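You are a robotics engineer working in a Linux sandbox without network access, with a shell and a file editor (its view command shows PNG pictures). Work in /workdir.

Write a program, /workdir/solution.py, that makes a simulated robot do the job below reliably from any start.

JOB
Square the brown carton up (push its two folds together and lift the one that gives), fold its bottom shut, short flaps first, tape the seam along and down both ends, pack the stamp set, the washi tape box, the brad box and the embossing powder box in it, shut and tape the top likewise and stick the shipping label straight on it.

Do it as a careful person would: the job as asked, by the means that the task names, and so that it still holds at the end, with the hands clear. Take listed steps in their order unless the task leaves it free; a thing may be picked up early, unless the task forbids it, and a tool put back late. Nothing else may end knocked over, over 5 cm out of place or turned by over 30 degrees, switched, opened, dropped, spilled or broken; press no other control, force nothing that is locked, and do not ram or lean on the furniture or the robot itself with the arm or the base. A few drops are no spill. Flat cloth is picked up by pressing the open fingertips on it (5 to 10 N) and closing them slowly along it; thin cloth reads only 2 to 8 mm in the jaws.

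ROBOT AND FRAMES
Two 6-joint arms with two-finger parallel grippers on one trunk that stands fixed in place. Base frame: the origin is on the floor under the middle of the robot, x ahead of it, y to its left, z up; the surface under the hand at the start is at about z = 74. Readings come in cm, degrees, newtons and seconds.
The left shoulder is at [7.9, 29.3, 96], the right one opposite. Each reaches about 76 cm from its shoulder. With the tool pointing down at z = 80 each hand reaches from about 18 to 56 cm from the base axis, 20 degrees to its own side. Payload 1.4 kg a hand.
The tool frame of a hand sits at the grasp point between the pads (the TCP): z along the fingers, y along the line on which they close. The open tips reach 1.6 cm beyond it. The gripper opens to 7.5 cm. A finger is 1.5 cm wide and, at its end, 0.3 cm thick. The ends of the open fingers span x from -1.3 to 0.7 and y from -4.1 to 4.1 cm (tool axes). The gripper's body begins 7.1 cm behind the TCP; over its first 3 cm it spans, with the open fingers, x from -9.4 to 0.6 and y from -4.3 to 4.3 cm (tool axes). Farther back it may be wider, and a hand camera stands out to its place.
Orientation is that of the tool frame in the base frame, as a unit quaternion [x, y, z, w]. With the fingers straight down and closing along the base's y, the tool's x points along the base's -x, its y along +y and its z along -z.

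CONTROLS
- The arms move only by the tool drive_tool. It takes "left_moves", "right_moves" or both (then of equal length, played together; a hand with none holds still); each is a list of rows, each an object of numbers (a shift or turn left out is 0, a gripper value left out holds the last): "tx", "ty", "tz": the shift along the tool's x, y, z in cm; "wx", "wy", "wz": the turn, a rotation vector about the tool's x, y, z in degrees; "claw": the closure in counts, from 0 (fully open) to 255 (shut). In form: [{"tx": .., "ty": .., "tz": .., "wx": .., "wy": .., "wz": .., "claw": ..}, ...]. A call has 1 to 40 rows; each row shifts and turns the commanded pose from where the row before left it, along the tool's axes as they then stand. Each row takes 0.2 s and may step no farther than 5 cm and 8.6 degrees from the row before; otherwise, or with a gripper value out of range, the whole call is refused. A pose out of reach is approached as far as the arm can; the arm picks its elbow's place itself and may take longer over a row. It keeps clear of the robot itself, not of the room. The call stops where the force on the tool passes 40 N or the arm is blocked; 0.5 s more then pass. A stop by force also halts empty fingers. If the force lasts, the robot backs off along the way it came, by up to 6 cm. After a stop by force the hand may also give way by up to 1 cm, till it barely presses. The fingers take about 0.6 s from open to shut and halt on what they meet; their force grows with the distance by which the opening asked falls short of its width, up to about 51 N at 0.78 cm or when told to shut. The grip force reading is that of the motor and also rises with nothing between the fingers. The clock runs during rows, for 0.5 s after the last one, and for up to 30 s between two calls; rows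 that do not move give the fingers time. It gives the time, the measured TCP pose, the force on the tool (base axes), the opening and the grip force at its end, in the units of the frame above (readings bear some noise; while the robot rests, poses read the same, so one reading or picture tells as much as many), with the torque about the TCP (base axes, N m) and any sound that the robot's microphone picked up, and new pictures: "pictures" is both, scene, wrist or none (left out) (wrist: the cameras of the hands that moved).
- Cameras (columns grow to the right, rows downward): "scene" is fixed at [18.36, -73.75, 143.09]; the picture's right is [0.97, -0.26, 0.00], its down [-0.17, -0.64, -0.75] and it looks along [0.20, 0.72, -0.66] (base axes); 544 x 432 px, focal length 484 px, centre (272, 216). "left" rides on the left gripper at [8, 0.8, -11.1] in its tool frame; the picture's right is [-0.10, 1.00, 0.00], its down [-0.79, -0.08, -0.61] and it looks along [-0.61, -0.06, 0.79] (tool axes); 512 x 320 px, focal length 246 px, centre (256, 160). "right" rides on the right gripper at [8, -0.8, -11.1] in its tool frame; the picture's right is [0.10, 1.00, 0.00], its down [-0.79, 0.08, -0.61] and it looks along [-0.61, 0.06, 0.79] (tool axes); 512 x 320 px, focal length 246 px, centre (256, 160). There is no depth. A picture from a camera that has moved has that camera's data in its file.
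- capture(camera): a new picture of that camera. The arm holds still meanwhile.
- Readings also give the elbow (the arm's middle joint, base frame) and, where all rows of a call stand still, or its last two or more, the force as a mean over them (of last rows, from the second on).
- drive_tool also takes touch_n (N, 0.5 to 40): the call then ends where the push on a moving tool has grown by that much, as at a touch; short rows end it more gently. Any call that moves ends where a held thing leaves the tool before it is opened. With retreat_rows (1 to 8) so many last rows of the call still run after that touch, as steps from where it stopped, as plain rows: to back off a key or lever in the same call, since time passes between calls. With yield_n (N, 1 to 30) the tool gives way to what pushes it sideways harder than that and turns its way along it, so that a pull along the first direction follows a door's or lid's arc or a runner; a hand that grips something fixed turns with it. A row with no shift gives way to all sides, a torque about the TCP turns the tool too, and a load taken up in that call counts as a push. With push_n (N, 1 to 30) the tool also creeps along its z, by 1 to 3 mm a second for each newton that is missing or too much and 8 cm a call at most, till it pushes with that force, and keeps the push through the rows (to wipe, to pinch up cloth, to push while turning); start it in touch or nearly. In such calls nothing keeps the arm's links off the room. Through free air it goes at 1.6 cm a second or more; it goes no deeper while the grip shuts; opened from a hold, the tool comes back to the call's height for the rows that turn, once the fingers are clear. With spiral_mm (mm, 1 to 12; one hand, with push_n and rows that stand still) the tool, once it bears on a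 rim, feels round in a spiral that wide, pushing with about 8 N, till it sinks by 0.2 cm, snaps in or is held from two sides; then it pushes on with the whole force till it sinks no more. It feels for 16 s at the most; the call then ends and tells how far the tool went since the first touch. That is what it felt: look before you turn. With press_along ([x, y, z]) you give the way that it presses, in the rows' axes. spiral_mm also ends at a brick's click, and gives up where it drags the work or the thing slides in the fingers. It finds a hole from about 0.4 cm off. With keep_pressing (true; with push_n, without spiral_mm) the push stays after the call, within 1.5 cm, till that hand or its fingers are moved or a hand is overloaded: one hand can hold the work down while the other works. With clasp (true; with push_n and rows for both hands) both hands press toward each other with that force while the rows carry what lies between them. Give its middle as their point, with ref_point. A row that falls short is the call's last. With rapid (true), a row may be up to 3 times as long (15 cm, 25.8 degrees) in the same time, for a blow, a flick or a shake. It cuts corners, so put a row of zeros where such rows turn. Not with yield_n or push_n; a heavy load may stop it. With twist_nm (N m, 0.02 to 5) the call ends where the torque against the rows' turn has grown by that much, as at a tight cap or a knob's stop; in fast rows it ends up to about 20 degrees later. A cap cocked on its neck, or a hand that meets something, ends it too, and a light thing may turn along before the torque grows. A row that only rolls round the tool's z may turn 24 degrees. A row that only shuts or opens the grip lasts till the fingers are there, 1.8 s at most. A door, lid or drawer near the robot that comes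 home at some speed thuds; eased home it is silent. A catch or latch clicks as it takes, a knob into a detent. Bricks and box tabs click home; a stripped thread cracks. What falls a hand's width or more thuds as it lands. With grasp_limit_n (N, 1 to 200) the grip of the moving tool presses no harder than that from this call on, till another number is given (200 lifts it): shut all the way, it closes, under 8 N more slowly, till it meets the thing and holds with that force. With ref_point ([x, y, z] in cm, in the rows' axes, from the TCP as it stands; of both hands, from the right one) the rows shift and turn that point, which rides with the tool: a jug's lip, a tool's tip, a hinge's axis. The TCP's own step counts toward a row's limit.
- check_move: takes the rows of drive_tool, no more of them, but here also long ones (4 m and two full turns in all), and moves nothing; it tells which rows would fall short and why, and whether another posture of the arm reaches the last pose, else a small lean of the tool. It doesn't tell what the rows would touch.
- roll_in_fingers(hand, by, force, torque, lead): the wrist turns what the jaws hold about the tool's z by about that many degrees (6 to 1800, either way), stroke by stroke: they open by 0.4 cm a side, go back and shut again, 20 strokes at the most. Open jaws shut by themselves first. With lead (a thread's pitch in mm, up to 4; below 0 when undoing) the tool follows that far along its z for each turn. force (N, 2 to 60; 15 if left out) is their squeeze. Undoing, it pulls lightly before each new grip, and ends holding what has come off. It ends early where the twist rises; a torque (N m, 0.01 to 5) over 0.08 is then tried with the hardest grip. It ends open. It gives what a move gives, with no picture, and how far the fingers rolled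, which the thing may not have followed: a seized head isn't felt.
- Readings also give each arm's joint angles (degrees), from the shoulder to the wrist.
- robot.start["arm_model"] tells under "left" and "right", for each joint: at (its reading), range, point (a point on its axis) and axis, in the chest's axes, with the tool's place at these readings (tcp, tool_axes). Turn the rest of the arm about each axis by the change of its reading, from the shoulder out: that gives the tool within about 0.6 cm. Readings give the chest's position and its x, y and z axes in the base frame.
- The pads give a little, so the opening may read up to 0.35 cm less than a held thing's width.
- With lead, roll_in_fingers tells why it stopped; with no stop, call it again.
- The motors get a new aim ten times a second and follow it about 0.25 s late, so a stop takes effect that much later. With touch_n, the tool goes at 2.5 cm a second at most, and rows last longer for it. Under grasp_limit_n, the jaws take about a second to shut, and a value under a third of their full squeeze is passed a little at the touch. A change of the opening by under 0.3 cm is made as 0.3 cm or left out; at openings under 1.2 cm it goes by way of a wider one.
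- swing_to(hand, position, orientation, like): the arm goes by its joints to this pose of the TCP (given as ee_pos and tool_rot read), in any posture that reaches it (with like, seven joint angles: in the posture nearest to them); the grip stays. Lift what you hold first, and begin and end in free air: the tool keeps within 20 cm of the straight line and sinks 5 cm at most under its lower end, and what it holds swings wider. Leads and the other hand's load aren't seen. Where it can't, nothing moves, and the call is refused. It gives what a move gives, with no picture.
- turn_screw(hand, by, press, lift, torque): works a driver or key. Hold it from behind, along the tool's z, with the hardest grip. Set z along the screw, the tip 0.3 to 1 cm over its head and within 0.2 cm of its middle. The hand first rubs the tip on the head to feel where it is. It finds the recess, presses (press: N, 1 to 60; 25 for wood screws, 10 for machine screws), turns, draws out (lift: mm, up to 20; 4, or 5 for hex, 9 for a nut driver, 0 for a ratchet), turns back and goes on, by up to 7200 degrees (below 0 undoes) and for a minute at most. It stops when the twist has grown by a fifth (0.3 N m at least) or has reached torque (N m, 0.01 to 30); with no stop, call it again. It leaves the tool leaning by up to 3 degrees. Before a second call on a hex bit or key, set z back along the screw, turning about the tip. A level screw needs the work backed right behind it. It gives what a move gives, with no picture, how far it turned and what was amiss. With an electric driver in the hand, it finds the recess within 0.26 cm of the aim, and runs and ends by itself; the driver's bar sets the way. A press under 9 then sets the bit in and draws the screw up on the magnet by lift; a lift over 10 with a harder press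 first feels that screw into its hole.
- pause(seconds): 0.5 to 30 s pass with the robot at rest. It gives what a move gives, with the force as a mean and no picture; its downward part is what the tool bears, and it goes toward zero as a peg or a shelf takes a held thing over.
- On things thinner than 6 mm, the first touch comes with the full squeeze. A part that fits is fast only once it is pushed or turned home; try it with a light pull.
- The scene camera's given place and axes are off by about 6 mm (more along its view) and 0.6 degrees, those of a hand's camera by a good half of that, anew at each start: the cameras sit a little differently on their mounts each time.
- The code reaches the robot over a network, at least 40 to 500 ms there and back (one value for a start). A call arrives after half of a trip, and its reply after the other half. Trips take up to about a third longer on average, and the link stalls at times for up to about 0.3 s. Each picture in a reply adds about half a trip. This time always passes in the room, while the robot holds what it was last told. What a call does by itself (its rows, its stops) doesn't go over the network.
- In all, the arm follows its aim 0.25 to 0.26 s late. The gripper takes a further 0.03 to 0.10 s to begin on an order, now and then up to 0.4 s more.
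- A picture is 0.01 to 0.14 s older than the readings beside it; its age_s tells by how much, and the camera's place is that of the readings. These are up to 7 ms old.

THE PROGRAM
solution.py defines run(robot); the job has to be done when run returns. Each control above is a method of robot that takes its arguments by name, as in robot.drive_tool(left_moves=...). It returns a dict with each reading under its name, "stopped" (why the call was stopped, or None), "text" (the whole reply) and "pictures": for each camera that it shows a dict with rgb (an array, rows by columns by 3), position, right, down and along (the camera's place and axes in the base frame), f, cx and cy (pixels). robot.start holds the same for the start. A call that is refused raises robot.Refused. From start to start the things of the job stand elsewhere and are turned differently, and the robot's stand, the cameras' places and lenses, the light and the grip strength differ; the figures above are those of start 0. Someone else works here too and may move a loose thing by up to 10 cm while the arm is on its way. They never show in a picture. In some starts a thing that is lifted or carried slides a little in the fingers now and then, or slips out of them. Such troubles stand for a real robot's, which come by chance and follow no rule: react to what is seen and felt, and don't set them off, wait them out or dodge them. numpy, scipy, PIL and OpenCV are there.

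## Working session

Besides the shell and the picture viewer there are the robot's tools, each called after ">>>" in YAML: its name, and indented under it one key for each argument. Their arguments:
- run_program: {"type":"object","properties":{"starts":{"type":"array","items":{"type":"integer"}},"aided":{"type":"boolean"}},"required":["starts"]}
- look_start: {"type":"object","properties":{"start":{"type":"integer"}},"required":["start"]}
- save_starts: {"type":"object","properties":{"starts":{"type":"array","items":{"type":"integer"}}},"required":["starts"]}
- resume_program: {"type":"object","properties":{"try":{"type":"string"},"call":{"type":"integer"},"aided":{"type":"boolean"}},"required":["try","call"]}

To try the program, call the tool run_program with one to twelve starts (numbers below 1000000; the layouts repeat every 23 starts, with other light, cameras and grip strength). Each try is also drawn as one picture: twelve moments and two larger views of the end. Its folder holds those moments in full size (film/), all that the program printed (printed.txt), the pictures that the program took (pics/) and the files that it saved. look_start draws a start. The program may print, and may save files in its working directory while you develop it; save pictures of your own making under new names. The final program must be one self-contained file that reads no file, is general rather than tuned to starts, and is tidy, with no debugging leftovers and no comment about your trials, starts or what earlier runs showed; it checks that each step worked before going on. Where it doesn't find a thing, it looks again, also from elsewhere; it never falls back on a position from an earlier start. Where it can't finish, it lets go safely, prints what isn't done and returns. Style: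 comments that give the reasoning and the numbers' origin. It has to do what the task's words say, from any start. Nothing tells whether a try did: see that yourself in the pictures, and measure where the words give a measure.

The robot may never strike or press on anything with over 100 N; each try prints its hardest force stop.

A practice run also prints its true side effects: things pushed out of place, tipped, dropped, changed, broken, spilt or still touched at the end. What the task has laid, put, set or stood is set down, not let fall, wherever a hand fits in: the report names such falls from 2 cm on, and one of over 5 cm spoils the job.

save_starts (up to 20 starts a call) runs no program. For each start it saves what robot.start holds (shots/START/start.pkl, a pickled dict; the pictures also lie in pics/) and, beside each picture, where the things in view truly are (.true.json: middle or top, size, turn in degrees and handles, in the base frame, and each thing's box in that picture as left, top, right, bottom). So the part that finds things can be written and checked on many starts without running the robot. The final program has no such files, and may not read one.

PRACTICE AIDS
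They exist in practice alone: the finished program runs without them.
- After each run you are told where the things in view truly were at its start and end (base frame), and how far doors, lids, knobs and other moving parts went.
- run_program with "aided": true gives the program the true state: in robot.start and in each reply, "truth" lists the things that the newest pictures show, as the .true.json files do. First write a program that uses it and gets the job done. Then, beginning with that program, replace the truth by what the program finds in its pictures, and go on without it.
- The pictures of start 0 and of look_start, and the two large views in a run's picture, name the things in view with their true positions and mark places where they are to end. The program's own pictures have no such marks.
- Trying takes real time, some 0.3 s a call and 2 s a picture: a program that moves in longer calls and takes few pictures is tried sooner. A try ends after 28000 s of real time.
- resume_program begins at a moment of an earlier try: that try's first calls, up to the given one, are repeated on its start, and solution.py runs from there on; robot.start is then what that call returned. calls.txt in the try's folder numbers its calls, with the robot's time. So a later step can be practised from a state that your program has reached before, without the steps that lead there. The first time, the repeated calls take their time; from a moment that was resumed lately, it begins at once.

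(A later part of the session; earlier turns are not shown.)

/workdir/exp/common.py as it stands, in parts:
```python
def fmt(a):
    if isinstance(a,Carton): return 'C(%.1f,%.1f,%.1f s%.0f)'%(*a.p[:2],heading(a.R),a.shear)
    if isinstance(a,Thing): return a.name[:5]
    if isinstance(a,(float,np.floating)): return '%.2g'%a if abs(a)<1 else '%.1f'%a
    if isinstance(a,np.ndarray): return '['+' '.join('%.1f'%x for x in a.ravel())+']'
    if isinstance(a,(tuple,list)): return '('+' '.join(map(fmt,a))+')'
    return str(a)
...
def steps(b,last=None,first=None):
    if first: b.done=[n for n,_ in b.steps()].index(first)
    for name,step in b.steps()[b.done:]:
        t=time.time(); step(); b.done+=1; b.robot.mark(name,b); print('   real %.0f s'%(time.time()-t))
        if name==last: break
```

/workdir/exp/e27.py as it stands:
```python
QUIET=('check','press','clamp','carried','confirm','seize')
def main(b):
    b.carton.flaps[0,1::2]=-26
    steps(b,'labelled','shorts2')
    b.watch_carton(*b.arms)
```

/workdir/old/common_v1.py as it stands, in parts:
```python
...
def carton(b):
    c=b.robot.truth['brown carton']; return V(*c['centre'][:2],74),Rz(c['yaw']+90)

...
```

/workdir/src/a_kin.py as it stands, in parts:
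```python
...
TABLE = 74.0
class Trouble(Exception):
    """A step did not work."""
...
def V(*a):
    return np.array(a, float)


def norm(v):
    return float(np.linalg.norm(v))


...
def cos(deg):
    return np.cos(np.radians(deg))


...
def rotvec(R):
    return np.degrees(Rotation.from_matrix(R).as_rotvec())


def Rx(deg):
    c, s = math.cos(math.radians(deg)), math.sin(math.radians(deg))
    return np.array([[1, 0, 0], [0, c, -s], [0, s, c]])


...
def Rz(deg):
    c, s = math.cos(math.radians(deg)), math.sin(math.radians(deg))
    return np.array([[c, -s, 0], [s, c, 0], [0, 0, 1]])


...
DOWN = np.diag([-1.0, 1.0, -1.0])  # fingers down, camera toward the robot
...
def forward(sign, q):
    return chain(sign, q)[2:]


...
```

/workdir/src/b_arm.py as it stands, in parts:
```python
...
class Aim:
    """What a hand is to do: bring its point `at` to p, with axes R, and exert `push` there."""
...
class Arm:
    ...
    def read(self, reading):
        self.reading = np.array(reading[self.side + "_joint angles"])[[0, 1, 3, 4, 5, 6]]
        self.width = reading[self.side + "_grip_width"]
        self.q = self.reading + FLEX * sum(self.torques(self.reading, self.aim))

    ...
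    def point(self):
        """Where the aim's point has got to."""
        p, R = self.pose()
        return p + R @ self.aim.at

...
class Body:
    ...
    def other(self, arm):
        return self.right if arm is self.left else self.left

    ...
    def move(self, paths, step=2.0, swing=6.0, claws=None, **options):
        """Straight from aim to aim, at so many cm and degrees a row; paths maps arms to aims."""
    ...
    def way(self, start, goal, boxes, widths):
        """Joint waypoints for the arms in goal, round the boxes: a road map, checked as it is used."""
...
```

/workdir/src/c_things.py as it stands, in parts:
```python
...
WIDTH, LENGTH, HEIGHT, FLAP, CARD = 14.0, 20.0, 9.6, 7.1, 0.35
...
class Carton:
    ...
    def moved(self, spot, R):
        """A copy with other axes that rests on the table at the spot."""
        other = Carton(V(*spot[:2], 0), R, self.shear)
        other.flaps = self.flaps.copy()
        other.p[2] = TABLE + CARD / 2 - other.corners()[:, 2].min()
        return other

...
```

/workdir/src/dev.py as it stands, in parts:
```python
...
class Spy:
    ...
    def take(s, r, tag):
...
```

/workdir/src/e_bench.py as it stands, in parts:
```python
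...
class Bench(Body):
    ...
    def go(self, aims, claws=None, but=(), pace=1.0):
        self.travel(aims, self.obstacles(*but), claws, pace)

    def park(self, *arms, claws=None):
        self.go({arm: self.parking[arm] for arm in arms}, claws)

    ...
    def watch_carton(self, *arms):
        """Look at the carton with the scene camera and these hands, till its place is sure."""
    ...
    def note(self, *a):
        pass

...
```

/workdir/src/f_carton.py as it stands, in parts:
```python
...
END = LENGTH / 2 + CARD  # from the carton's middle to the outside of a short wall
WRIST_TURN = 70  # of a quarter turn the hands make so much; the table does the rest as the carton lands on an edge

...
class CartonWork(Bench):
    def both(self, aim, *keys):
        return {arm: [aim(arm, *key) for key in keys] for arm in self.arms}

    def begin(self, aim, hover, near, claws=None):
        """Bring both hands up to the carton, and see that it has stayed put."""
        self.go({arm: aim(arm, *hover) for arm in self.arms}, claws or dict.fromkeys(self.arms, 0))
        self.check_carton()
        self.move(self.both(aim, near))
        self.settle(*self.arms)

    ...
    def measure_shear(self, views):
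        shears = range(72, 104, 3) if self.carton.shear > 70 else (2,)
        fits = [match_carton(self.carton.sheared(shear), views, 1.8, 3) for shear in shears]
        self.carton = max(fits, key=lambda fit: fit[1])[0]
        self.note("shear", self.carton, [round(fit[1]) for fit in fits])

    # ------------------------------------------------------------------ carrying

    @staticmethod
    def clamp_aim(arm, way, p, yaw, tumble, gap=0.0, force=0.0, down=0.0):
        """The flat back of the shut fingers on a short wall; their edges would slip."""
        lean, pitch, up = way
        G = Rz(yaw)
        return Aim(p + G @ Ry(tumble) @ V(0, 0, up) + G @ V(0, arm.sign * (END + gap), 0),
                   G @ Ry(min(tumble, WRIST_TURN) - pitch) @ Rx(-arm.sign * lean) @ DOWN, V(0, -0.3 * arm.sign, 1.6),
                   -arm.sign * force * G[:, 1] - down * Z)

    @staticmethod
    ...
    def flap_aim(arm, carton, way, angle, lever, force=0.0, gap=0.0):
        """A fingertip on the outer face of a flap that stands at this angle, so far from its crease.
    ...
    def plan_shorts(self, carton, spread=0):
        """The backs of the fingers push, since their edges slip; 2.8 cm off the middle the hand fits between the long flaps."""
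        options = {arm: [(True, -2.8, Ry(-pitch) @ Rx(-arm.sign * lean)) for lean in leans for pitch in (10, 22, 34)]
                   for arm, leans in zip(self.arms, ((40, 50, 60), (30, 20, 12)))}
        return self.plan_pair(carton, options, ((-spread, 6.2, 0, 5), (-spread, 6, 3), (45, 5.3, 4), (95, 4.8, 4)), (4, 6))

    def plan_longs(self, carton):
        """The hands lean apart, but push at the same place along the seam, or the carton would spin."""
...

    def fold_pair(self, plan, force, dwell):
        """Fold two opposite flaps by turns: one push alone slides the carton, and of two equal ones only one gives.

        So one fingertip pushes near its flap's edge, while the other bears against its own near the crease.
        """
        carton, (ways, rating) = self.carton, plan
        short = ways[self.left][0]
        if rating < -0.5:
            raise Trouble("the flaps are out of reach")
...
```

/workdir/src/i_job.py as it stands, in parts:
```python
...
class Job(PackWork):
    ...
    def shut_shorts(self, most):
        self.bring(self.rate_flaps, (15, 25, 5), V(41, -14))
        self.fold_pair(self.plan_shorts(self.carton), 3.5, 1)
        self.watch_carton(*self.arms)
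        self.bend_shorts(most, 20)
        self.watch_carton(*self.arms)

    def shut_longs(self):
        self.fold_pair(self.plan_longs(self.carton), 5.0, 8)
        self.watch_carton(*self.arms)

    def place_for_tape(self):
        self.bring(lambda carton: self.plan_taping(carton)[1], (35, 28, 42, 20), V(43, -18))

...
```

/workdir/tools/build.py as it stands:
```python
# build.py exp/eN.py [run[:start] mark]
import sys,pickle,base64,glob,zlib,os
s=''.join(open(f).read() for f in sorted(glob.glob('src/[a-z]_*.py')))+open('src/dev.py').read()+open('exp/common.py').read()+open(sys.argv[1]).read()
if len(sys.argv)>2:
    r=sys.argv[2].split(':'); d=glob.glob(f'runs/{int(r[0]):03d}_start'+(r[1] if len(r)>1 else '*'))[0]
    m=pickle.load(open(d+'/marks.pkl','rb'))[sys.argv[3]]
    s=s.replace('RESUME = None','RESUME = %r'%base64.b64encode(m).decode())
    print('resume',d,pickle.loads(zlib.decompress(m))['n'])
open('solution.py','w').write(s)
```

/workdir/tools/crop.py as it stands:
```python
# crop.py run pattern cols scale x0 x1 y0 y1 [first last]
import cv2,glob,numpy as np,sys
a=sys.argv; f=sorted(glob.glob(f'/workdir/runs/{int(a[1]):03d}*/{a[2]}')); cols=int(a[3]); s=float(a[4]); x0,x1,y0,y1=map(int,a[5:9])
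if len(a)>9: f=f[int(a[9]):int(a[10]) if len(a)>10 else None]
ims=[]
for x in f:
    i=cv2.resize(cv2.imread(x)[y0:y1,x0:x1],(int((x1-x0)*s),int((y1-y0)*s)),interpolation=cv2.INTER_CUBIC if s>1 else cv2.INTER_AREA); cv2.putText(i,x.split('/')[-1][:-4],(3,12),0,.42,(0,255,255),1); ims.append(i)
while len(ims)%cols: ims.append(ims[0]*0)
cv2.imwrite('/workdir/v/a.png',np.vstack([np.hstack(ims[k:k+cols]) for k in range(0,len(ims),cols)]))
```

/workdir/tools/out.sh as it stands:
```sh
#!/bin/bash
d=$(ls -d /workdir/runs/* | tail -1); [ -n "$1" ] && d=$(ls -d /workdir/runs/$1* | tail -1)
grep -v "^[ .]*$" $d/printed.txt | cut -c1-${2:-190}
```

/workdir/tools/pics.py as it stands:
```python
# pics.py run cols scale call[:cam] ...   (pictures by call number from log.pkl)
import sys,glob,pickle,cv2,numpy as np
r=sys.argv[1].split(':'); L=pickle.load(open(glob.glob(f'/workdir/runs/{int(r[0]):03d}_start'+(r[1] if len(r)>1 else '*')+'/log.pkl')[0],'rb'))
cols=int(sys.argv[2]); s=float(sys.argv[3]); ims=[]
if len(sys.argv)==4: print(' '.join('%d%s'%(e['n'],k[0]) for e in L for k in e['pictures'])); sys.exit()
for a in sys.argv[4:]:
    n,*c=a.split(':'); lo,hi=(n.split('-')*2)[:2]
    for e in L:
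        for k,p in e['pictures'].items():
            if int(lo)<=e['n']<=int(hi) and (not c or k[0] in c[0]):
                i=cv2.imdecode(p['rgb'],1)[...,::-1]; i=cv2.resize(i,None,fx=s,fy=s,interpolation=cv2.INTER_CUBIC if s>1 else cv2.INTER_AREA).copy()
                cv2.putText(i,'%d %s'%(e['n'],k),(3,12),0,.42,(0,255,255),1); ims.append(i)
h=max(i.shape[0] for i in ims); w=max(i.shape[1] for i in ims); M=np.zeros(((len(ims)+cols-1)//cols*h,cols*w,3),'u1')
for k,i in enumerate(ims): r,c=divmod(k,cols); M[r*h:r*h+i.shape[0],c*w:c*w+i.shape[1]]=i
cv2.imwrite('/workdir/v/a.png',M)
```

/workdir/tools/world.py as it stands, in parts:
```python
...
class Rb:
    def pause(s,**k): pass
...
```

View /workdir/v/a.png

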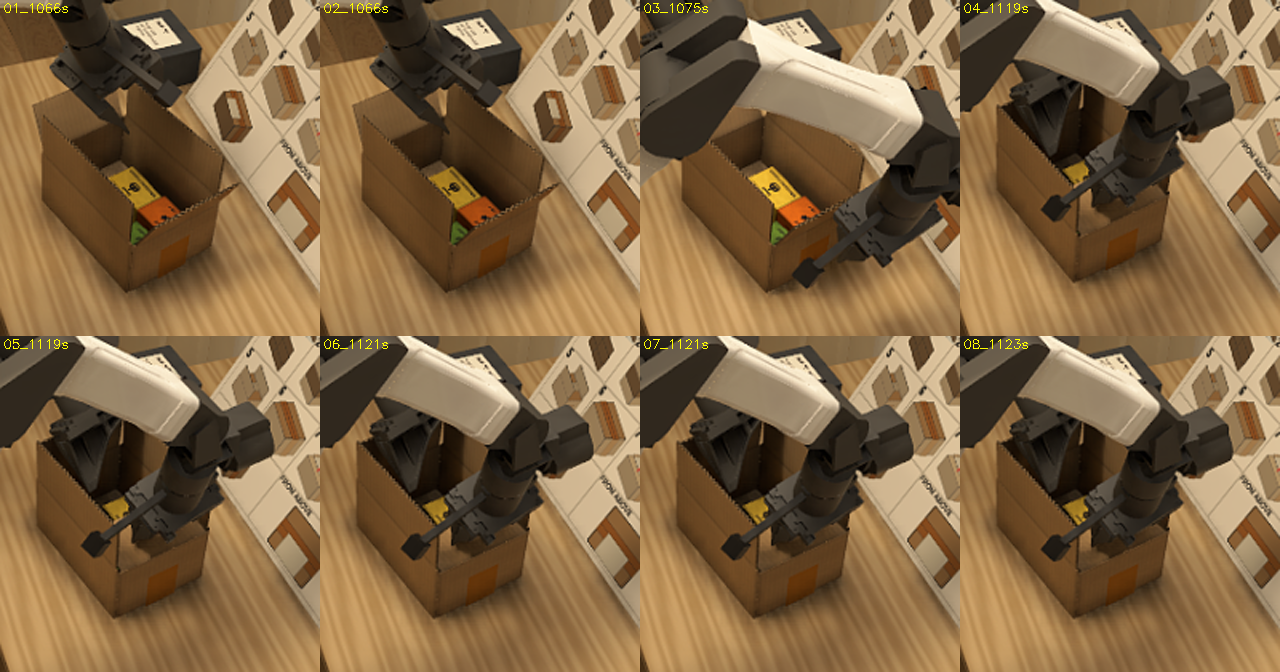

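```bash
cd /workdir && python - <<'E'
p='src/f_carton.py'; s=open(p).read()
a=s.index("    def fold_pair(self"); b=s.index("    @staticmethod\n    def deep_aim")
s=s[:a]+'''    def fold_pair(self, plan):
        """Fold two opposite flaps by turns: one push alone slides the carton, and of two equal ones only one gives.

        So one fingertip pushes near its flap's edge, while the other bears against its own near the crease.
        """
        carton, (ways, rating) = self.carton, plan
        short = ways[self.left][0]
        if rating < -0.5:
            raise Trouble("the flaps are out of reach")
        self.note("ways", [rotvec(way[2]) for way in ways.values()], ways[self.left][1], rating)
        # A short crease gives at about 12 N cm, a long one at 25; a tip with force to spare would run off the edge.
        high, low, force, full = (5.1, 3, 2.3, 3.5) if short else (5.9, 3.3, 5, 5)
        across, rests = carton.R[:, int(short)], dict(zip(self.arms, np.minimum(carton.flaps[0, short::2], 40)))

        def aim(arm, *key):
            return self.flap_aim(arm, carton, ways[arm], *key)

        def rested(arm, lever, gap):
            return aim(arm, rests[arm], lever, 0, gap)

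        def loaded(arm, share):
            """Where the flap stands once it bears so much of the load that it was last bent with."""
            return rests[arm] + 4 + share * max(0, rests[arm] * (1 / KEPT - 1))

        def reached(arm):
            """The flap's angle by the fingertip on it."""
            p = arm.point() - aim(arm, 0, 0, 0, -0.5).p
            if math.hypot(p @ across, p[2]) > FLAP + 0.1:
                raise Trouble("a fingertip slid off its flap")
            self.note("pair", arm.side, math.degrees(math.atan2(-arm.sign * p @ across, p[2])) + 5, math.hypot(p @ across, p[2]), carton, carton.R.T @ (arm.point() - arm.aim.p))
            return math.degrees(math.atan2(-arm.sign * p @ across, p[2])) + 5

        self.begin(rested, (high, 5), (high, 1.5))
        for arm, goal in ((self.right, 34), (self.left, 52), (self.right, 66), (self.left, 68)):
            stop, push, angle = self.other(arm), force, loaded(arm, 1)

            def brace(angle, push):
                held = loaded(stop, 0.67)
                return aim(stop, held, low, np.clip(push * cos(angle) / cos(held), 1.5, 1.4 * full))

            self.move({arm: [rested(arm, high, 0.5), rested(arm, high, 0), aim(arm, angle, high, 0.7 * push)],
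                       stop: [rested(stop, low, 0.5), rested(stop, low, 0), brace(angle, 0.7 * push)]}, step=0.8)
            origin, angle = carton.p - stop.point() @ across * across, reached(arm)
            while angle < goal:
                self.move({arm: aim(arm, min(92, angle + 12), high - angle / 120, push), stop: brace(angle + 6, push)}, step=0.7)
                slid = origin + stop.point() @ across * across - carton.p  # the carton goes with the bracing tip
                carton.p = carton.p + slid * (norm(slid) > 0.3)
                before, angle = angle, reached(arm)
                push += 0.7 * (angle < before + 5)
                if push > 2 * full:
                    raise Trouble("the flaps jam")
            rests[arm] = KEPT * angle
            self.move({arm: rested(arm, high - 0.4, 0.5), stop: rested(stop, low, 0.5)}, step=0.8)
        # From here on the pushes point down enough for the table to hold the carton.
        self.move(self.both(rested, (5.1, 0.5)), step=0.8)
        self.move(self.both(aim, (60, 5.1, 0.5 * full), (75, 5.1, full)), step=0.7)
        for push in full * V(1.3, 1.6, 2):
            self.move(self.both(aim, (90, 5.1, push)), step=0.7)
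            self.note("flat")
            if min(reached(arm) for arm in self.arms) > 84:
                break
        else:
            raise Trouble("the flaps do not lie down")
        self.robot.pause(seconds=1 if short else 8)
        self.move(self.both(aim, (90, 4.8, 3), (70, 5, 2), (45, 5, 0, 1), (25, 6.2, 0, 4)), step=1)
        carton.flaps[0, short::2] = 54

'''+s[b:]
s=s.replace('''WRIST_TURN = 70''','''KEPT = 0.55  # the share of a bend that a crease keeps
WRIST_TURN = 70''')
open(p,'w').write(s)
p='src/i_job.py'; s=open(p).read()
s=s.replace("self.fold_pair(self.plan_shorts(self.carton), 3.5, 1)","self.fold_pair(self.plan_shorts(self.carton))").replace("self.fold_pair(self.plan_longs(self.carton), 5.0, 8)","self.fold_pair(self.plan_longs(self.carton))")
open(p,'w').write(s)
E
python tools/build.py exp/e27.py 73 embos
```

```text
resume runs/073_start13 550
```

```bash
cd /workdir && python - <<'E'
p='src/f_carton.py'; s=open(p).read()
a=s.index("            stop, push, angle = self.other(arm), force, loaded(arm, 1)"); b=s.index("                before, angle = angle, reached(arm)")
s=s[:a]+'''            stop, push, angle = self.other(arm), force, loaded(arm, 1)
            held = loaded(stop, 0.67)
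            post = aim(stop, held, low, 1)

            def brace(angle, push):
                return post.moved(O, post.push * np.clip(push * cos(angle) / cos(held), 1.5, 1.4 * full))

            self.move({arm: [rested(arm, high, 0.5), rested(arm, high, 0), aim(arm, angle, high, 0.7 * push)],
                       stop: [rested(stop, low, 0.5), rested(stop, low, 0), brace(angle, 0.7 * push)]}, step=0.8)
            origin, angle = carton.p - stop.point() @ across * across, reached(arm)
            while angle < goal:
                self.move({arm: aim(arm, min(92, angle + 12), high - angle / 120, push), stop: brace(angle + 6, push)}, step=0.7)
                carton.p = origin + stop.point() @ across * across  # if it slides, the bracing tip goes with it
'''+s[b:]
open(p,'w').write(s)
E
python tools/build.py exp/e27.py 73 embos
```

```text
resume runs/073_start13 550
```

>>> resume_program:
  try: "073_start13"
  call: 550
  aided: true

```text
start 13: the program ran to its end; ended at 1297 s after 133 calls; force stops 0; side effects: none; picture: runs/076_start13/film.png
truly, at the start (base frame, cm): brown carton middle [36.8, -6.3, 74.2], turned -91.0 degrees; stamp set middle [31.6, 10.8, 75.5], turned -42.0 degrees; brown carton inside top [32.6, -6.2, 81.3], turned -91.0 degrees; washi tape box middle [28.4, 20.3, 75.9], turned 1.0 degrees; brad box middle [46.5, 8.0, 75.2], turned 86.0 degrees; embossing powder box middle [46.3, 18.0, 75.7], turned 12.0 degrees; shipping label middle [56.2, 17.2, 81.5], turned -87.0 degrees; brown carton left bottom flap middle [28.9, -3.1, 74.8], turned to 0.0 degrees (shut 90.0, open 0.0); brown carton front bottom flap middle [28.4, -6.1, 74.2], turned to 0.0 degrees (shut 90.0, open 0.0); brown carton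 back bottom flap middle [28.1, -20.1, 75.1], turned to 0.0 degrees (shut 90.0, open 0.0); brown carton left wall middle [36.9, -3.3, 74.8], turned to 2.0 degrees (shut 90.0, open 0.0); brown carton right bottom flap middle [28.4, -23.1, 74.4], turned to -0.0 degrees (shut 90.0, open 0.0); brown carton back wall middle [36.5, -20.3, 75.1], turned to 178.0 degrees (shut 90.0, open 0.0); brown carton right wall middle [36.4, -23.3, 74.4], turned to 2.0 degrees (shut 90.0, open 0.0); brown carton left top flap middle [44.9, -3.5, 74.8], turned to 0.0 degrees (shut 90.0, open 0.0); brown carton front top flap middle [45.2, -6.5, 74.2], turned to 0.0 degrees (shut 90.0, open 0.0)
truly, at the end (base frame, cm): brown carton middle [49.7, -13.7, 79.0], turned -56.0 degrees; shipping label middle [56.2, 17.2, 81.5], turned -87.0 degrees; brown carton left wall middle [38.0, -9.2, 79.0], turned to 90.5 degrees (shut 90.0, open 0.0); brown carton right wall middle [49.3, -26.1, 79.0], turned to 90.5 degrees (shut 90.0, open 0.0); brown carton right top flap middle [47.4, -23.1, 83.6], turned to 87.3 degrees (shut 90.0, open 0.0); brown carton left top flap middle [40.0, -12.1, 83.1], turned to 94.5 degrees (shut 90.0, open 0.0); brown carton back top flap middle [40.0, -20.0, 86.0], turned to 52.9 degrees (shut 90.0, open 0.0); brown carton front top flap middle [47.4, -15.3, 86.0], turned to 51.6 degrees (shut 90.0, open 0.0); brown carton back wall middle [37.7, -21.6, 79.0], turned to 89.5 degrees (shut 90.0, open 0.0); red tape gun middle [42.9, -47.6, 76.9], turned 27.0 degrees; carton leaflet middle [70.8, -12.6, 87.3], turned -89.0 degrees; label feeder middle [58.8, 17.3, 77.7], turned -87.0 degrees
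truly, parts that move: brown carton left bottom flap turns from 90 (shut) to 0 (open) degrees: 0 at the start, 0 to 90.1 on the way, 89.7 at the end; brown carton front bottom flap turns from 90 (shut) to 0 (open) degrees: 0 at the start, 0 to 90.4 on the way, 90 at the end; brown carton back bottom flap turns from 90 (shut) to 0 (open) degrees: 0 at the start, 0 to 90.2 on the way, 90 at the end; brown carton left wall turns from 90 (shut) to 0 (open) degrees: 2 at the start, 2 to 90.5 on the way, 90.5 at the end; brown carton right bottom flap turns from 90 (shut) to 0 (open) degrees: -0 at the start, -0 to 90.1 on the way, 89.7 at the end; brown carton back wall turns from 90 (shut) to 0 (open) degrees: 178 at the start, 89.5 to 178 on the way, 89.5 at the end; brown carton right wall turns from 90 (shut) to 0 (open) degrees: 2 at the start, 2 to 90.5 on the way, 90.5 at the end; brown carton left top flap turns from 90 (shut) to 0 (open) degrees: 0 at the start, -24.1 to 155.7 on the way, 94.5 at the end
1] 
#634 pair right 26.9 5.5 C(41.7,-14.4,16.3 s90) [-0.6 -0.1 -0.0] 
#635 pair right 35.5 5.4 C(41.8,-14.4,16.3 s90) [-0.4 -0.1 -0.1] 
#637 pair left 7.5 5.5 C(41.8,-14.4,16.3 s90) [-0.3 0.1 -0.4] 
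#638 pair left 13.8 5.6 C(41.8,-14.4,16.3 s90) [0.6 0.0 -0.1] 
#639 pair left 15.0 5.6 C(41.8,-14.4,16.3 s90) [1.1 -0.0 0.1] 
#640 pair left 15.9 5.5 C(41.7,-14.4,16.3 s90) [1.1 -0.0 0.1] 
#641 pair left 21.9 5.5 C(41.8,-14.4,16.3 s90) [0.7 -0.1 -0.1] 
#642 pair left 28.4 5.5 C(41.8,-14.4,16.3 s90) [0.6 -0.1 0.0] 
#643 pair left 37.3 5.5 C(41.8,-14.4,16.3 s90) [0.4 -0.1 -0.0] 
#644 pair left 45.1 5.3 C(41.8,-14.4,16.3 s90) [0.4 -0.0 0.1] 
#645 pair left 57.6 5.4 C(41.8,-14.4,16.3 s90) [0.2 -0.0 -0.2] 
#647 pair right 33.1 5.4 C(41.8,-14.4,16.3 s90) [-0.8 -0.1 -0.1] 
#648 pair right 41.8 5.2 C(41.8,-14.4,16.3 s90) [-0.6 -0.1 -0.1] 
#649 pair right 49.2 5.2 C(41.8,-14.4,16.3 s90) [-0.5 -0.0 0.1] 
#650 pair right 58.2 5.1 C(41.9,-14.4,16.3 s90) [-0.4 -0.1 -0.0] 
#651 pair right 69.4 4.8 C(42.0,-14.3,16.3 s90) [-0.4 -0.1 -0.2] 
#653 pair left 57.2 4.9 C(42.0,-14.3,16.3 s90) [1.1 -0.1 -0.2] 
#654 pair left 61.8 4.9 C(42.1,-14.3,16.3 s90) [0.8 -0.1 0.3] 
#655 pair left 66.4 5.0 C(42.1,-14.3,16.3 s90) [0.6 -0.2 0.4] 
#656 pair left 69.7 4.9 C(42.1,-14.3,16.3 s90) [0.7 -0.1 0.5] 
#662 flat true(41.4,-14.1,79.0,17.1) s90 b:90/90/90/90 t:95/91/87/90
#662 pair left 86.3 4.8 C(42.1,-14.3,16.3 s90) [0.3 0.1 0.2] 
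#662 pair right 86.9 4.1 C(42.1,-14.3,16.3 s90) [-1.1 0.0 0.1] 
#669 watch C(41.5,-14.4,17.1 s90) 0.38 true(41.4,-14.1,79.0,17.1) s90 b:90/90/90/90 t:95/87/52/53
MARK longs2 669 t 1272.6
   real 55 s
#669 bring -3.1 C(44.0,-18.0,35.0 s90) 2.0 
   >>#680 ['stopped in row 7 (left hand): the arm was blocked (hand on something outside); the commanded pose is now the measured one']
le "solution.py", line 1451, in carry
    self.move(self.both(aim, *[(key, 0, 7) for key in path[1:-2]]), step=1.2, swing=4)
    ~~~~~~~~~^^^^^^^^^^^^^^^^^^^^^^^^^^^^^^^^^^^^^^^^^^^^^^^^^^^^^^^^^^^^^^^^^^^^^^^^^
  File "solution.py", line 367, in move
    self.send(commands, claws, **options)
    ~~~~~~~~~^^^^^^^^^^^^^^^^^^^^^^^^^^^^
  File "solution.py", line 330, in send
    self.play(poses, claws, **options)
    ~~~~~~~~~^^^^^^^^^^^^^^^^^^^^^^^^^
  File "solution.py", line 351, in play
    raise Stopped(reply["stopped"] or "a pose is out of reach")
<run_path>.Stopped: stopped in row 7 (left hand): the arm was blocked (hand on something outside); the commanded pose is now the measured one
```

```bash
cd /workdir && tools/out.sh 76 | grep -v pair | cut -c1-150 | head -14; python tools/pics.py 76 3 .9 674-684
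```

```text
ls: cannot access '/workdir/runs/76*': No such file or directory
grep: /printed.txt: No such file or directory
```

View /workdir/v/a.png

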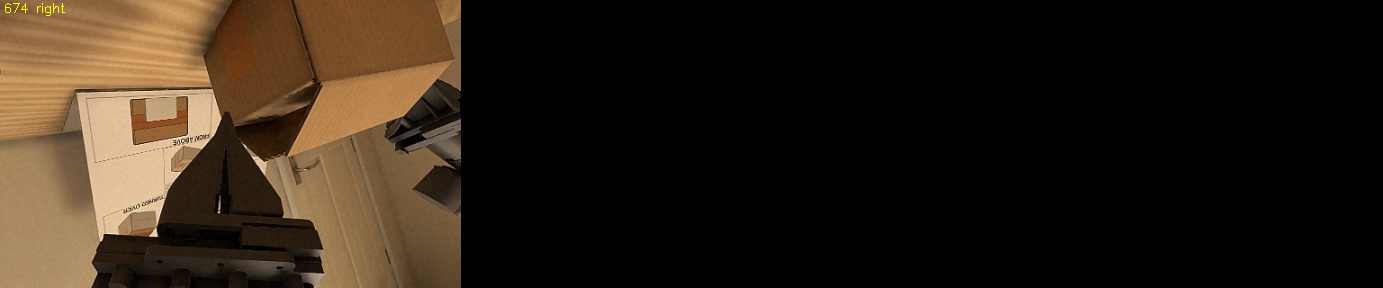

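```bash
cd /workdir && sed -i 's|\[ -n "$1" \] \&\& d=$(ls -d /workdir/runs/$1\* . tail -1)|[ -n "$1" ] \&\& d=$(ls -d /workdir/runs/$(printf %03d $((10#${1%%:*})))_start$([[ $1 == *:* ]] \&\& echo ${1##*:} \|\| echo "*") \| tail -1)|' tools/out.sh; tools/out.sh 76 | grep -v " pair" | cut -c1-150 | head -12; python tools/pics.py 76 3 .9; tail -14 runs/076_start13/calls.txt | tr '\n' ';'; python tools/crop.py 76 'film/*' 3 1.6 250 510 110 330 9 12
```

```text
#550 ways ([-39.9 -9.6 -3.5] [19.9 -9.9 1.7]) -2.8 3.5 
#597 flat true(41.6,-14.1,79.0,15.9) s90 b:90/90/90/90 t:94/94/1/-0
#604 watch C(41.6,-14.3,15.3 s90) 0.46 true(41.6,-14.1,79.0,15.9) s90 b:90/90/90/90 t:52/52/1/-0
#613 shorts [-0.3 0.7 -0.2] [-0.2 -0.7 0.3] true(41.6,-14.1,79.0,15.9) s90 b:90/90/90/90 t:151/142/1/-0
#621 watch C(41.8,-14.4,16.3 s90) 0.44 true(41.5,-14.1,79.0,16.2) s90 b:90/90/90/90 t:95/86/1/-0
MARK shorts2 621 t 1188.3
   real 88 s
#621 ways ([-52.0 0.0 0.0] [19.6 -41.8 80.4]) 0 3.1 
#662 flat true(41.4,-14.1,79.0,17.1) s90 b:90/90/90/90 t:95/91/87/90
#669 watch C(41.5,-14.4,17.1 s90) 0.38 true(41.4,-14.1,79.0,17.1) s90 b:90/90/90/90 t:95/87/52/53
MARK longs2 669 t 1272.6
   real 55 s
0s 553s 554l 555r 596s 597l 601l 603r 604s 606s 607l 608r 612s 613l 618l 620r 621s 624s 625l 626r 661s 662l 666l 668r 669s 672s 673l 674r
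670 1280.0 s drive_tool;671 1282.6 s drive_tool;672 1282.8 s capture;673 1283.2 s capture;674 1283.6 s capture;675 1287.2 s drive_tool;676 1288.2 s drive_tool;677 1289.2 s drive_tool;678 1290.1 s drive_tool;679 1292.7 s drive_tool;680 1295.3 s drive_tool;681 1295.6 s capture;682 1295.9 s capture;683 1296.3 s capture;
```

View /workdir/v/a.png

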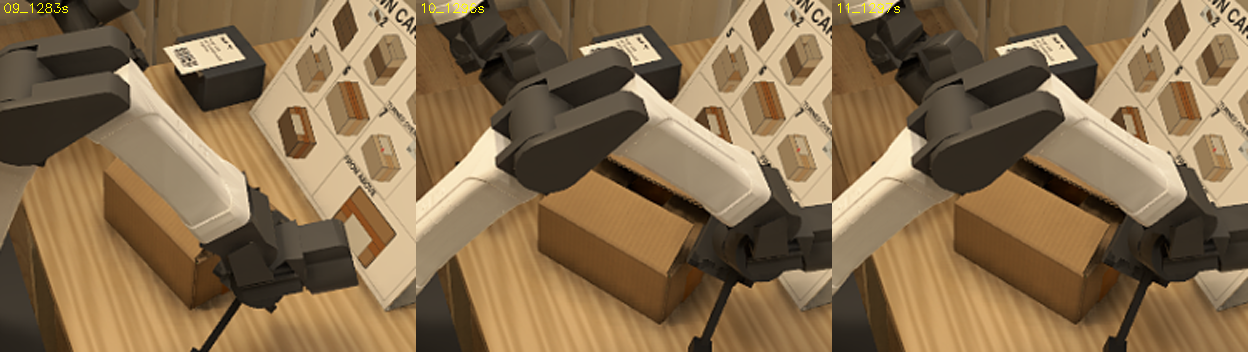

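```bash
cd /workdir && cat > exp/e28.py <<'E'
QUIET=('check','press','carried','confirm','seize','pair')
def main(b):
    r=b.robot; f=r.r.drive_tool
    def drive(**k):
        o=f(**k); r.n+=1; r.take(o,'d'); s=''
        for a in b.arms:
            if a.side+'_moves' in k:
                q=np.array(o[a.side+'_joint angles'])[[0,1,3,4,5,6]]; p,R=forward(a.sign,q); P,Q=forward(a.sign,a.sent)
                s+=' %s d%s %.0fdeg q%s F%s'%(a.side[0],fmt(P-p),norm(rotvec(R.T@Q)),fmt(a.sent-q),o[a.side+'_contact_force'])
        if r.n>676: print(r.n,len(next(iter(k.values()))),s)
        if o['stopped']: print(o['text'][:600])
        return o
    r.drive_tool=drive
    try: b.place_for_tape()
    finally: del r.drive_tool
E
python tools/build.py exp/e28.py 76 longs2
```

```text
resume runs/076_start13 669
```

>>> resume_program:
  try: "076_start13"
  call: 669
  aided: true

```text
start 13: the program ran to its end; ended at 1306 s after 20 calls; force stops 0; side effects: none; picture: runs/077_start13/film.png
truly, at the start (base frame, cm): brown carton middle [36.8, -6.3, 74.2], turned -91.0 degrees; stamp set middle [31.6, 10.8, 75.5], turned -42.0 degrees; brown carton inside top [32.6, -6.2, 81.3], turned -91.0 degrees; washi tape box middle [28.4, 20.3, 75.9], turned 1.0 degrees; brad box middle [46.5, 8.0, 75.2], turned 86.0 degrees; embossing powder box middle [46.3, 18.0, 75.7], turned 12.0 degrees; shipping label middle [56.2, 17.2, 81.5], turned -87.0 degrees; brown carton left bottom flap middle [28.9, -3.1, 74.8], turned to 0.0 degrees (shut 90.0, open 0.0); brown carton front bottom flap middle [28.4, -6.1, 74.2], turned to 0.0 degrees (shut 90.0, open 0.0); brown carton back bottom flap middle [28.1, -20.1, 75.1], turned to 0.0 degrees (shut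 90.0, open 0.0); brown carton left wall middle [36.9, -3.3, 74.8], turned to 2.0 degrees (shut 90.0, open 0.0); brown carton right bottom flap middle [28.4, -23.1, 74.4], turned to -0.0 degrees (shut 90.0, open 0.0); brown carton back wall middle [36.5, -20.3, 75.1], turned to 178.0 degrees (shut 90.0, open 0.0); brown carton right wall middle [36.4, -23.3, 74.4], turned to 2.0 degrees (shut 90.0, open 0.0); brown carton left top flap middle [44.9, -3.5, 74.8], turned to 0.0 degrees (shut 90.0, open 0.0); brown carton front top flap middle [45.2, -6.5, 74.2], turned to 0.0 degrees (shut 90.0, open 0.0)
truly, at the end (base frame, cm): brown carton middle [49.6, -13.7, 79.0], turned -56.0 degrees; stamp set middle [49.4, -20.4, 76.2], turned 124.0 degrees; shipping label middle [56.2, 17.2, 81.5], turned -87.0 degrees; brown carton left top flap middle [39.9, -12.2, 83.1], turned to 94.6 degrees (shut 90.0, open 0.0); brown carton back top flap middle [40.0, -20.1, 86.0], turned to 52.9 degrees (shut 90.0, open 0.0); brown carton left wall middle [37.9, -9.3, 79.0], turned to 90.5 degrees (shut 90.0, open 0.0); brown carton front top flap middle [47.3, -15.3, 86.0], turned to 51.8 degrees (shut 90.0, open 0.0); brown carton back wall middle [37.7, -21.7, 79.0], turned to 89.5 degrees (shut 90.0, open 0.0); brown carton right top flap middle [47.4, -23.1, 83.6], turned to 87.3 degrees (shut 90.0, open 0.0); brown carton right wall middle [49.4, -26.1, 79.0], turned to 90.5 degrees (shut 90.0, open 0.0); red tape gun middle [42.9, -47.6, 76.9], turned 27.0 degrees; carton leaflet middle [70.8, -12.6, 87.3], turned -89.0 degrees
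truly, parts that move: brown carton left bottom flap turns from 90 (shut) to 0 (open) degrees: 0 at the start, 0 to 90.1 on the way, 89.7 at the end; brown carton front bottom flap turns from 90 (shut) to 0 (open) degrees: 0 at the start, 0 to 90.4 on the way, 90 at the end; brown carton back bottom flap turns from 90 (shut) to 0 (open) degrees: 0 at the start, 0 to 90.2 on the way, 90 at the end; brown carton left wall turns from 90 (shut) to 0 (open) degrees: 2 at the start, 2 to 90.5 on the way, 90.5 at the end; brown carton right bottom flap turns from 90 (shut) to 0 (open) degrees: -0 at the start, -0 to 90.1 on the way, 89.7 at the end; brown carton back wall turns from 90 (shut) to 0 (open) degrees: 178 at the start, 89.5 to 178 on the way, 89.5 at the end; brown carton right wall turns from 90 (shut) to 0 (open) degrees: 2 at the start, 2 to 90.5 on the way, 90.5 at the end; brown carton left top flap turns from 90 (shut) to 0 (open) degrees: 0 at the start, -24.1 to 155.7 on the way, 94.6 at the end
#669 bring -3.1 C(44.0,-18.0,35.0 s90) 2.0 
677 1  l d[-0.3 0.1 -0.6] 1deg q[-0.0 0.8 0.5 -0.9 -0.3 -0.1] F[0.0, 0.5, 1.3] r d[0.5 0.4 0.1] 1deg q[0.5 0.6 -1.0 -0.2 -0.5 -0.2] F[0.9, -0.8, -0.2]
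678 1  l d[0.2 0.0 -0.4] 1deg q[-0.0 0.8 -0.6 0.3 0.5 -0.2] F[-0.9, 0.8, 1.4]
679 9  l d[1.4 -3.8 4.5] 12deg q[1.1 -0.4 -2.2 -8.8 -3.4 2.0] F[-1.5, 6.9, 0.2] r d[-2.6 3.3 0.8] 10deg q[2.4 -0.0 0.7 4.4 -6.6 1.6] F[2.5, -6.0, -1.4]
#679 clamp 21.1 ((38 15 0) (30 45 2.5)) [-0.1 0.3 0.1] [-0.3 -0.1 -0.3] 
680 7  l d[2.3 -3.7 5.0] 12deg q[0.5 -0.1 -2.9 -9.0 -0.1 2.1] F[-4.6, 8.2, -1.2] r d[-2.1 3.0 0.8] 10deg q[1.8 1.6 -0.8 6.7 -6.0 0.8] F[1.0, -4.5, -0.3]
683 12  l d[0.1 0.0 0.4] 1deg q[-0.2 -0.5 0.8 -1.5 -0.2 -0.4] F[1.5, -1.3, 0.0] r d[0.2 0.1 -0.2] 1deg q[-0.0 1.1 -1.4 0.9 -0.8 -0.8] F[-3.4, 1.2, 1.3]
684 3  l d[-0.2 0.1 -0.0] 1deg q[0.4 -0.4 0.7 -0.3 0.6 0.7] F[2.2, -2.0, -1.1] r d[0.4 -0.1 0.6] 1deg q[-0.0 -0.2 -1.0 0.5 -0.4 -0.5] F[-2.8, 2.1, -0.4]
685 6  l d[-0.3 0.0 0.4] 1deg q[0.1 -0.7 0.3 -0.2 -0.4 -0.7] F[0.5, 1.2, -1.2]
687 9  r d[-0.5 -0.0 -0.2] 1deg q[0.2 -0.3 0.7 0.5 0.1 -0.2] F[1.0, -0.9, 0.0]
#689 watch C(43.7,-17.9,33.3 s90) 0.4 true(43.6,-17.7,79.0,34.4) s90 b:90/90/90/90 t:95/87/52/53
```

```bash
cd /workdir && grep -h -o ">>#.*\(blocked\|stopped\|leant\).*" runs/*/printed.txt | sed 's/>>#[0-9]* //' | cut -c1-230 | sed 's/row [0-9]*/row N/g' | sort | uniq -c | sort -rn | head -20; grep -l "blocked" runs/*/printed.txt; grep -h "leant" runs/*/printed.txt | cut -c150-500 | head -3
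```

```text
      2 ['stopped in row N (left hand): the arm was blocked (hand on something outside); the commanded pose is now the measured one']
      1 ['stopped in row N (right hand): the held thing left the tool; the commanded pose is now the measured one']
      1 ['stopped in row N (left hand): the force on the tool passed its limit at 48 N (the readings are from after the stop); the commanded pose is now the measured one']
      1 ['stopped in row N (left hand): the arm was blocked; the commanded pose is now the measured one']
      1 ["right hand out of reach, approached as far as the arm can: row N (row N: the arm would meet the robot's body; short by 0.5 cm and 0.0 degrees)", 'the right forearm leant on something, up to 20 N', 'heard: rip']
runs/007_start13/printed.txt
runs/028_start13/printed.txt
runs/055_start13/printed.txt
runs/076_start13/printed.txt
rees)", 'the right forearm leant on something, up to 20 N', 'heard: rip']
```

```bash
cd /workdir && cat > exp/e29.py <<'E'
def main(b):
    a=b.left; b.park(b.right)
    def aim(F,dx=0,up=0,lean=60): return Aim(V(34+dx,8,TABLE+up+.3),Rx(-lean)@Rz(-90)@DOWN,V(.6,0,1.6),-F*Z)
    def mv(tag,*aims,**k):
        try: b.move({a:list(aims)},**k); st=''
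        except Stopped as e: st=str(e)[:45]
        p,R=forward(a.sign,a.reading); P,Q=forward(a.sign,a.sent)
        print(tag,'%.1fcm %.0fdeg q%.0f'%(norm(P-p),norm(rotvec(R.T@Q)),abs(a.sent-a.reading).max()),st); return st
    b.go({a:aim(0,0,4)}); b.move({a:aim(0)})
    for F in range(8,25,3):
        if mv('A%d'%F,aim(F)): break
    b.move({a:aim(0,0,1)}); b.move({a:aim(0)})
    for F in (10,14,18):
        s=mv('B%d'%F,aim(F)); b.move({a:aim(0,0,1)}); b.move({a:aim(0)})
        if s: break
    for F in (6,9,12,15):
        b.move({a:aim(F)}); s=mv('C%d'%F,aim(F,4),step=.6) or mv('D%d'%F,aim(F,0),step=2); b.move({a:aim(0,0,1)}); b.move({a:aim(0)})
        if s: break
    b.move({a:aim(0,0,5)})
E
python tools/build.py exp/e29.py 76 longs2
```

```text
resume runs/076_start13 669
```

>>> resume_program:
  try: "076_start13"
  call: 669

```text
start 13: the program ran to its end; ended at 1351 s after 41 calls; force stops 0; side effects: none; picture: runs/078_start13/film.png
truly, at the start (base frame, cm): brown carton middle [36.8, -6.3, 74.2], turned -91.0 degrees; stamp set middle [31.6, 10.8, 75.5], turned -42.0 degrees; brown carton inside top [32.6, -6.2, 81.3], turned -91.0 degrees; washi tape box middle [28.4, 20.3, 75.9], turned 1.0 degrees; brad box middle [46.5, 8.0, 75.2], turned 86.0 degrees; embossing powder box middle [46.3, 18.0, 75.7], turned 12.0 degrees; shipping label middle [56.2, 17.2, 81.5], turned -87.0 degrees; brown carton left bottom flap middle [28.9, -3.1, 74.8], turned to 0.0 degrees (shut 90.0, open 0.0); brown carton front bottom flap middle [28.4, -6.1, 74.2], turned to 0.0 degrees (shut 90.0, open 0.0); brown carton back bottom flap middle [28.1, -20.1, 75.1], turned to 0.0 degrees (shut 90.0, open 0.0); brown carton left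 wall middle [36.9, -3.3, 74.8], turned to 2.0 degrees (shut 90.0, open 0.0); brown carton right bottom flap middle [28.4, -23.1, 74.4], turned to -0.0 degrees (shut 90.0, open 0.0); brown carton back wall middle [36.5, -20.3, 75.1], turned to 178.0 degrees (shut 90.0, open 0.0); brown carton right wall middle [36.4, -23.3, 74.4], turned to 2.0 degrees (shut 90.0, open 0.0); brown carton left top flap middle [44.9, -3.5, 74.8], turned to 0.0 degrees (shut 90.0, open 0.0); brown carton front top flap middle [45.2, -6.5, 74.2], turned to 0.0 degrees (shut 90.0, open 0.0)
truly, at the end (base frame, cm): brown carton middle [48.3, -12.0, 79.0], turned -73.0 degrees; stamp set middle [46.1, -18.3, 76.2], turned 107.0 degrees; embossing powder box middle [43.7, -11.3, 76.3], turned 107.0 degrees; shipping label middle [56.2, 17.2, 81.5], turned -87.0 degrees; brown carton left wall middle [38.4, -4.3, 79.0], turned to 90.5 degrees (shut 90.0, open 0.0); brown carton left top flap middle [39.5, -7.7, 83.1], turned to 94.6 degrees (shut 90.0, open 0.0); brown carton back top flap middle [37.3, -15.2, 86.0], turned to 53.0 degrees (shut 90.0, open 0.0); brown carton back wall middle [34.5, -16.1, 79.0], turned to 89.5 degrees (shut 90.0, open 0.0); brown carton front top flap middle [45.6, -12.8, 86.0], turned to 51.8 degrees (shut 90.0, open 0.0); label feeder middle [58.8, 17.3, 77.7], turned -87.0 degrees; brown carton right top flap middle [43.4, -20.4, 83.6], turned to 87.3 degrees (shut 90.0, open 0.0); brown carton right wall middle [44.4, -23.8, 79.0], turned to 90.5 degrees (shut 90.0, open 0.0); folded purple t-shirt middle [33.5, -71.9, 77.0], turned -89.0 degrees; folded purple t-shirt middle [34.1, -71.4, 75.0], turned -91.0 degrees; carton leaflet middle [70.8,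 -12.6, 87.3], turned -89.0 degrees; red tape gun middle [42.9, -47.6, 76.9], turned 27.0 degrees
truly, parts that move: brown carton left bottom flap turns from 90 (shut) to 0 (open) degrees: 0 at the start, 0 to 0 on the way, 0 at the end; brown carton front bottom flap turns from 90 (shut) to 0 (open) degrees: 0 at the start, 0 to 0 on the way, 0 at the end; brown carton back bottom flap turns from 90 (shut) to 0 (open) degrees: 0 at the start, 0 to 0 on the way, 0 at the end; brown carton left wall turns from 90 (shut) to 0 (open) degrees: 2 at the start, 2 to 90.5 on the way, 90.5 at the end; brown carton right bottom flap turns from 90 (shut) to 0 (open) degrees: -0 at the start, -0 to -0 on the way, -0 at the end; brown carton back wall turns from 90 (shut) to 0 (open) degrees: 178 at the start, 89.5 to 178 on the way, 89.5 at the end; brown carton right wall turns from 90 (shut) to 0 (open) degrees: 2 at the start, 2 to 90.5 on the way, 90.5 at the end; brown carton left top flap turns from 90 (shut) to 0 (open) degrees: 0 at the start, 0 to 94.6 on the way, 94.6 at the end
A8 4.7cm 8deg q4 
A11 5.7cm 10deg q4 
A14 6.7cm 13deg q6 
A17 8.0cm 16deg q8 
A20 9.4cm 19deg q10 
A23 10.5cm 22deg q12 
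B10 5.6cm 10deg q4 
B14 7.0cm 13deg q5 
B18 8.8cm 18deg q8 
C6 2.9cm 5deg q5 
D6 3.7cm 6deg q3 
C9 3.7cm 5deg q4 
D9 4.8cm 9deg q3 
C12 4.9cm 7deg q6 
D12 5.5cm 10deg q4 
C15 6.1cm 10deg q8 
D15 6.6cm 13deg q6
```

```bash
cd /workdir && cat > exp/e27.py <<'E'
QUIET=('check','press','clamp','carried','confirm','seize','pair')
def main(b):
    steps(b,'labelled')
    b.watch_carton(*b.arms)
E
python tools/build.py exp/e27.py 76 longs2
```

```text
resume runs/076_start13 669
```

>>> resume_program:
  try: "076_start13"
  call: 669
  aided: true

```text
start 13: the program ran to its end; ended at 1345 s after 41 calls; force stops 0; side effects: tape gun is still touched; picture: runs/079_start13/film.png
truly, at the start (base frame, cm): brown carton middle [36.8, -6.3, 74.2], turned -91.0 degrees; stamp set middle [31.6, 10.8, 75.5], turned -42.0 degrees; brown carton inside top [32.6, -6.2, 81.3], turned -91.0 degrees; washi tape box middle [28.4, 20.3, 75.9], turned 1.0 degrees; brad box middle [46.5, 8.0, 75.2], turned 86.0 degrees; embossing powder box middle [46.3, 18.0, 75.7], turned 12.0 degrees; shipping label middle [56.2, 17.2, 81.5], turned -87.0 degrees; brown carton left bottom flap middle [28.9, -3.1, 74.8], turned to 0.0 degrees (shut 90.0, open 0.0); brown carton front bottom flap middle [28.4, -6.1, 74.2], turned to 0.0 degrees (shut 90.0, open 0.0); brown carton back bottom flap middle [28.1, -20.1, 75.1], turned to 0.0 degrees (shut 90.0, open 0.0); brown carton left wall middle [36.9, -3.3, 74.8], turned to 2.0 degrees (shut 90.0, open 0.0); brown carton right bottom flap middle [28.4, -23.1, 74.4], turned to -0.0 degrees (shut 90.0, open 0.0); brown carton back wall middle [36.5, -20.3, 75.1], turned to 178.0 degrees (shut 90.0, open 0.0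); brown carton right wall middle [36.4, -23.3, 74.4], turned to 2.0 degrees (shut 90.0, open 0.0); brown carton left top flap middle [44.9, -3.5, 74.8], turned to 0.0 degrees (shut 90.0, open 0.0); brown carton front top flap middle [45.2, -6.5, 74.2], turned to 0.0 degrees (shut 90.0, open 0.0)
truly, at the end (base frame, cm): brown carton middle [49.6, -13.7, 79.0], turned -56.0 degrees; shipping label middle [56.2, 17.2, 81.5], turned -87.0 degrees; red tape gun middle [48.9, -36.0, 107.9], turned -11.0 degrees; brown carton back top flap middle [40.0, -20.0, 86.0], turned to 52.9 degrees (shut 90.0, open 0.0); brown carton front top flap middle [47.3, -15.2, 86.0], turned to 51.8 degrees (shut 90.0, open 0.0); brown carton right top flap middle [47.3, -23.1, 83.6], turned to 87.3 degrees (shut 90.0, open 0.0); brown carton left top flap middle [39.8, -12.2, 83.1], turned to 94.6 degrees (shut 90.0, open 0.0); brown carton back wall middle [37.6, -21.6, 79.0], turned to 89.5 degrees (shut 90.0, open 0.0); brown carton right wall middle [49.3, -26.1, 79.0], turned to 90.5 degrees (shut 90.0, open 0.0); carton leaflet middle [70.8, -12.6, 87.3], turned -89.0 degrees
truly, parts that move: brown carton left bottom flap turns from 90 (shut) to 0 (open) degrees: 0 at the start, 0 to 0 on the way, 0 at the end; brown carton front bottom flap turns from 90 (shut) to 0 (open) degrees: 0 at the start, 0 to 0 on the way, 0 at the end; brown carton back bottom flap turns from 90 (shut) to 0 (open) degrees: 0 at the start, 0 to 90 on the way, 90 at the end; brown carton left wall turns from 90 (shut) to 0 (open) degrees: 2 at the start, 2 to 90.5 on the way, 90.5 at the end; brown carton right bottom flap turns from 90 (shut) to 0 (open) degrees: -0 at the start, -0 to -0 on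 the way, -0 at the end; brown carton back wall turns from 90 (shut) to 0 (open) degrees: 178 at the start, 89.5 to 178 on the way, 89.5 at the end; brown carton right wall turns from 90 (shut) to 0 (open) degrees: 2 at the start, 2 to 90.5 on the way, 90.5 at the end; brown carton left top flap turns from 90 (shut) to 0 (open) degrees: 0 at the start, 0 to 94.6 on the way, 94.6 at the end
#669 bring -3.1 C(44.0,-18.0,35.0 s90) 2.0 
#689 watch C(43.7,-17.9,33.1 s90) 0.41 true(43.6,-17.6,79.0,34.0) s90 b:90/90/90/90 t:95/87/52/53
MARK placed2 689 t 1305.0
   real 29 s
#707 gun [49.5 -36.2 108.4] [-0.6 -0.0 -1.6 0.0 21.2 -0.0] 1.9 2 centre off [0.2 -0.0 0.7] handle off [0.2 -0.1 0.4]
Traceback (most recent call last):
  File "solution.py", line 2176, in run
    main(b)
    ~~~~^^^
  File "solution.py", line 2219, in main
    steps(b,'labelled')
    ~~~~~^^^^^^^^^^^^^^
  File "solution.py", line 2215, in steps
    t=time.time(); step(); b.done+=1; b.robot.mark(name,b); print('   real %.0f s'%(time.time()-t))
                   ~~~~^^
  File "solution.py", line 1872, in tape
    self.measure_gun()
    ~~~~~~~~~~~~~~~~^^
  File "solution.py", line 1798, in measure_gun
    raise Trouble("the tape gun does not sit well in the hand")
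<run_path>.Trouble: the tape gun does not sit well in the hand
```

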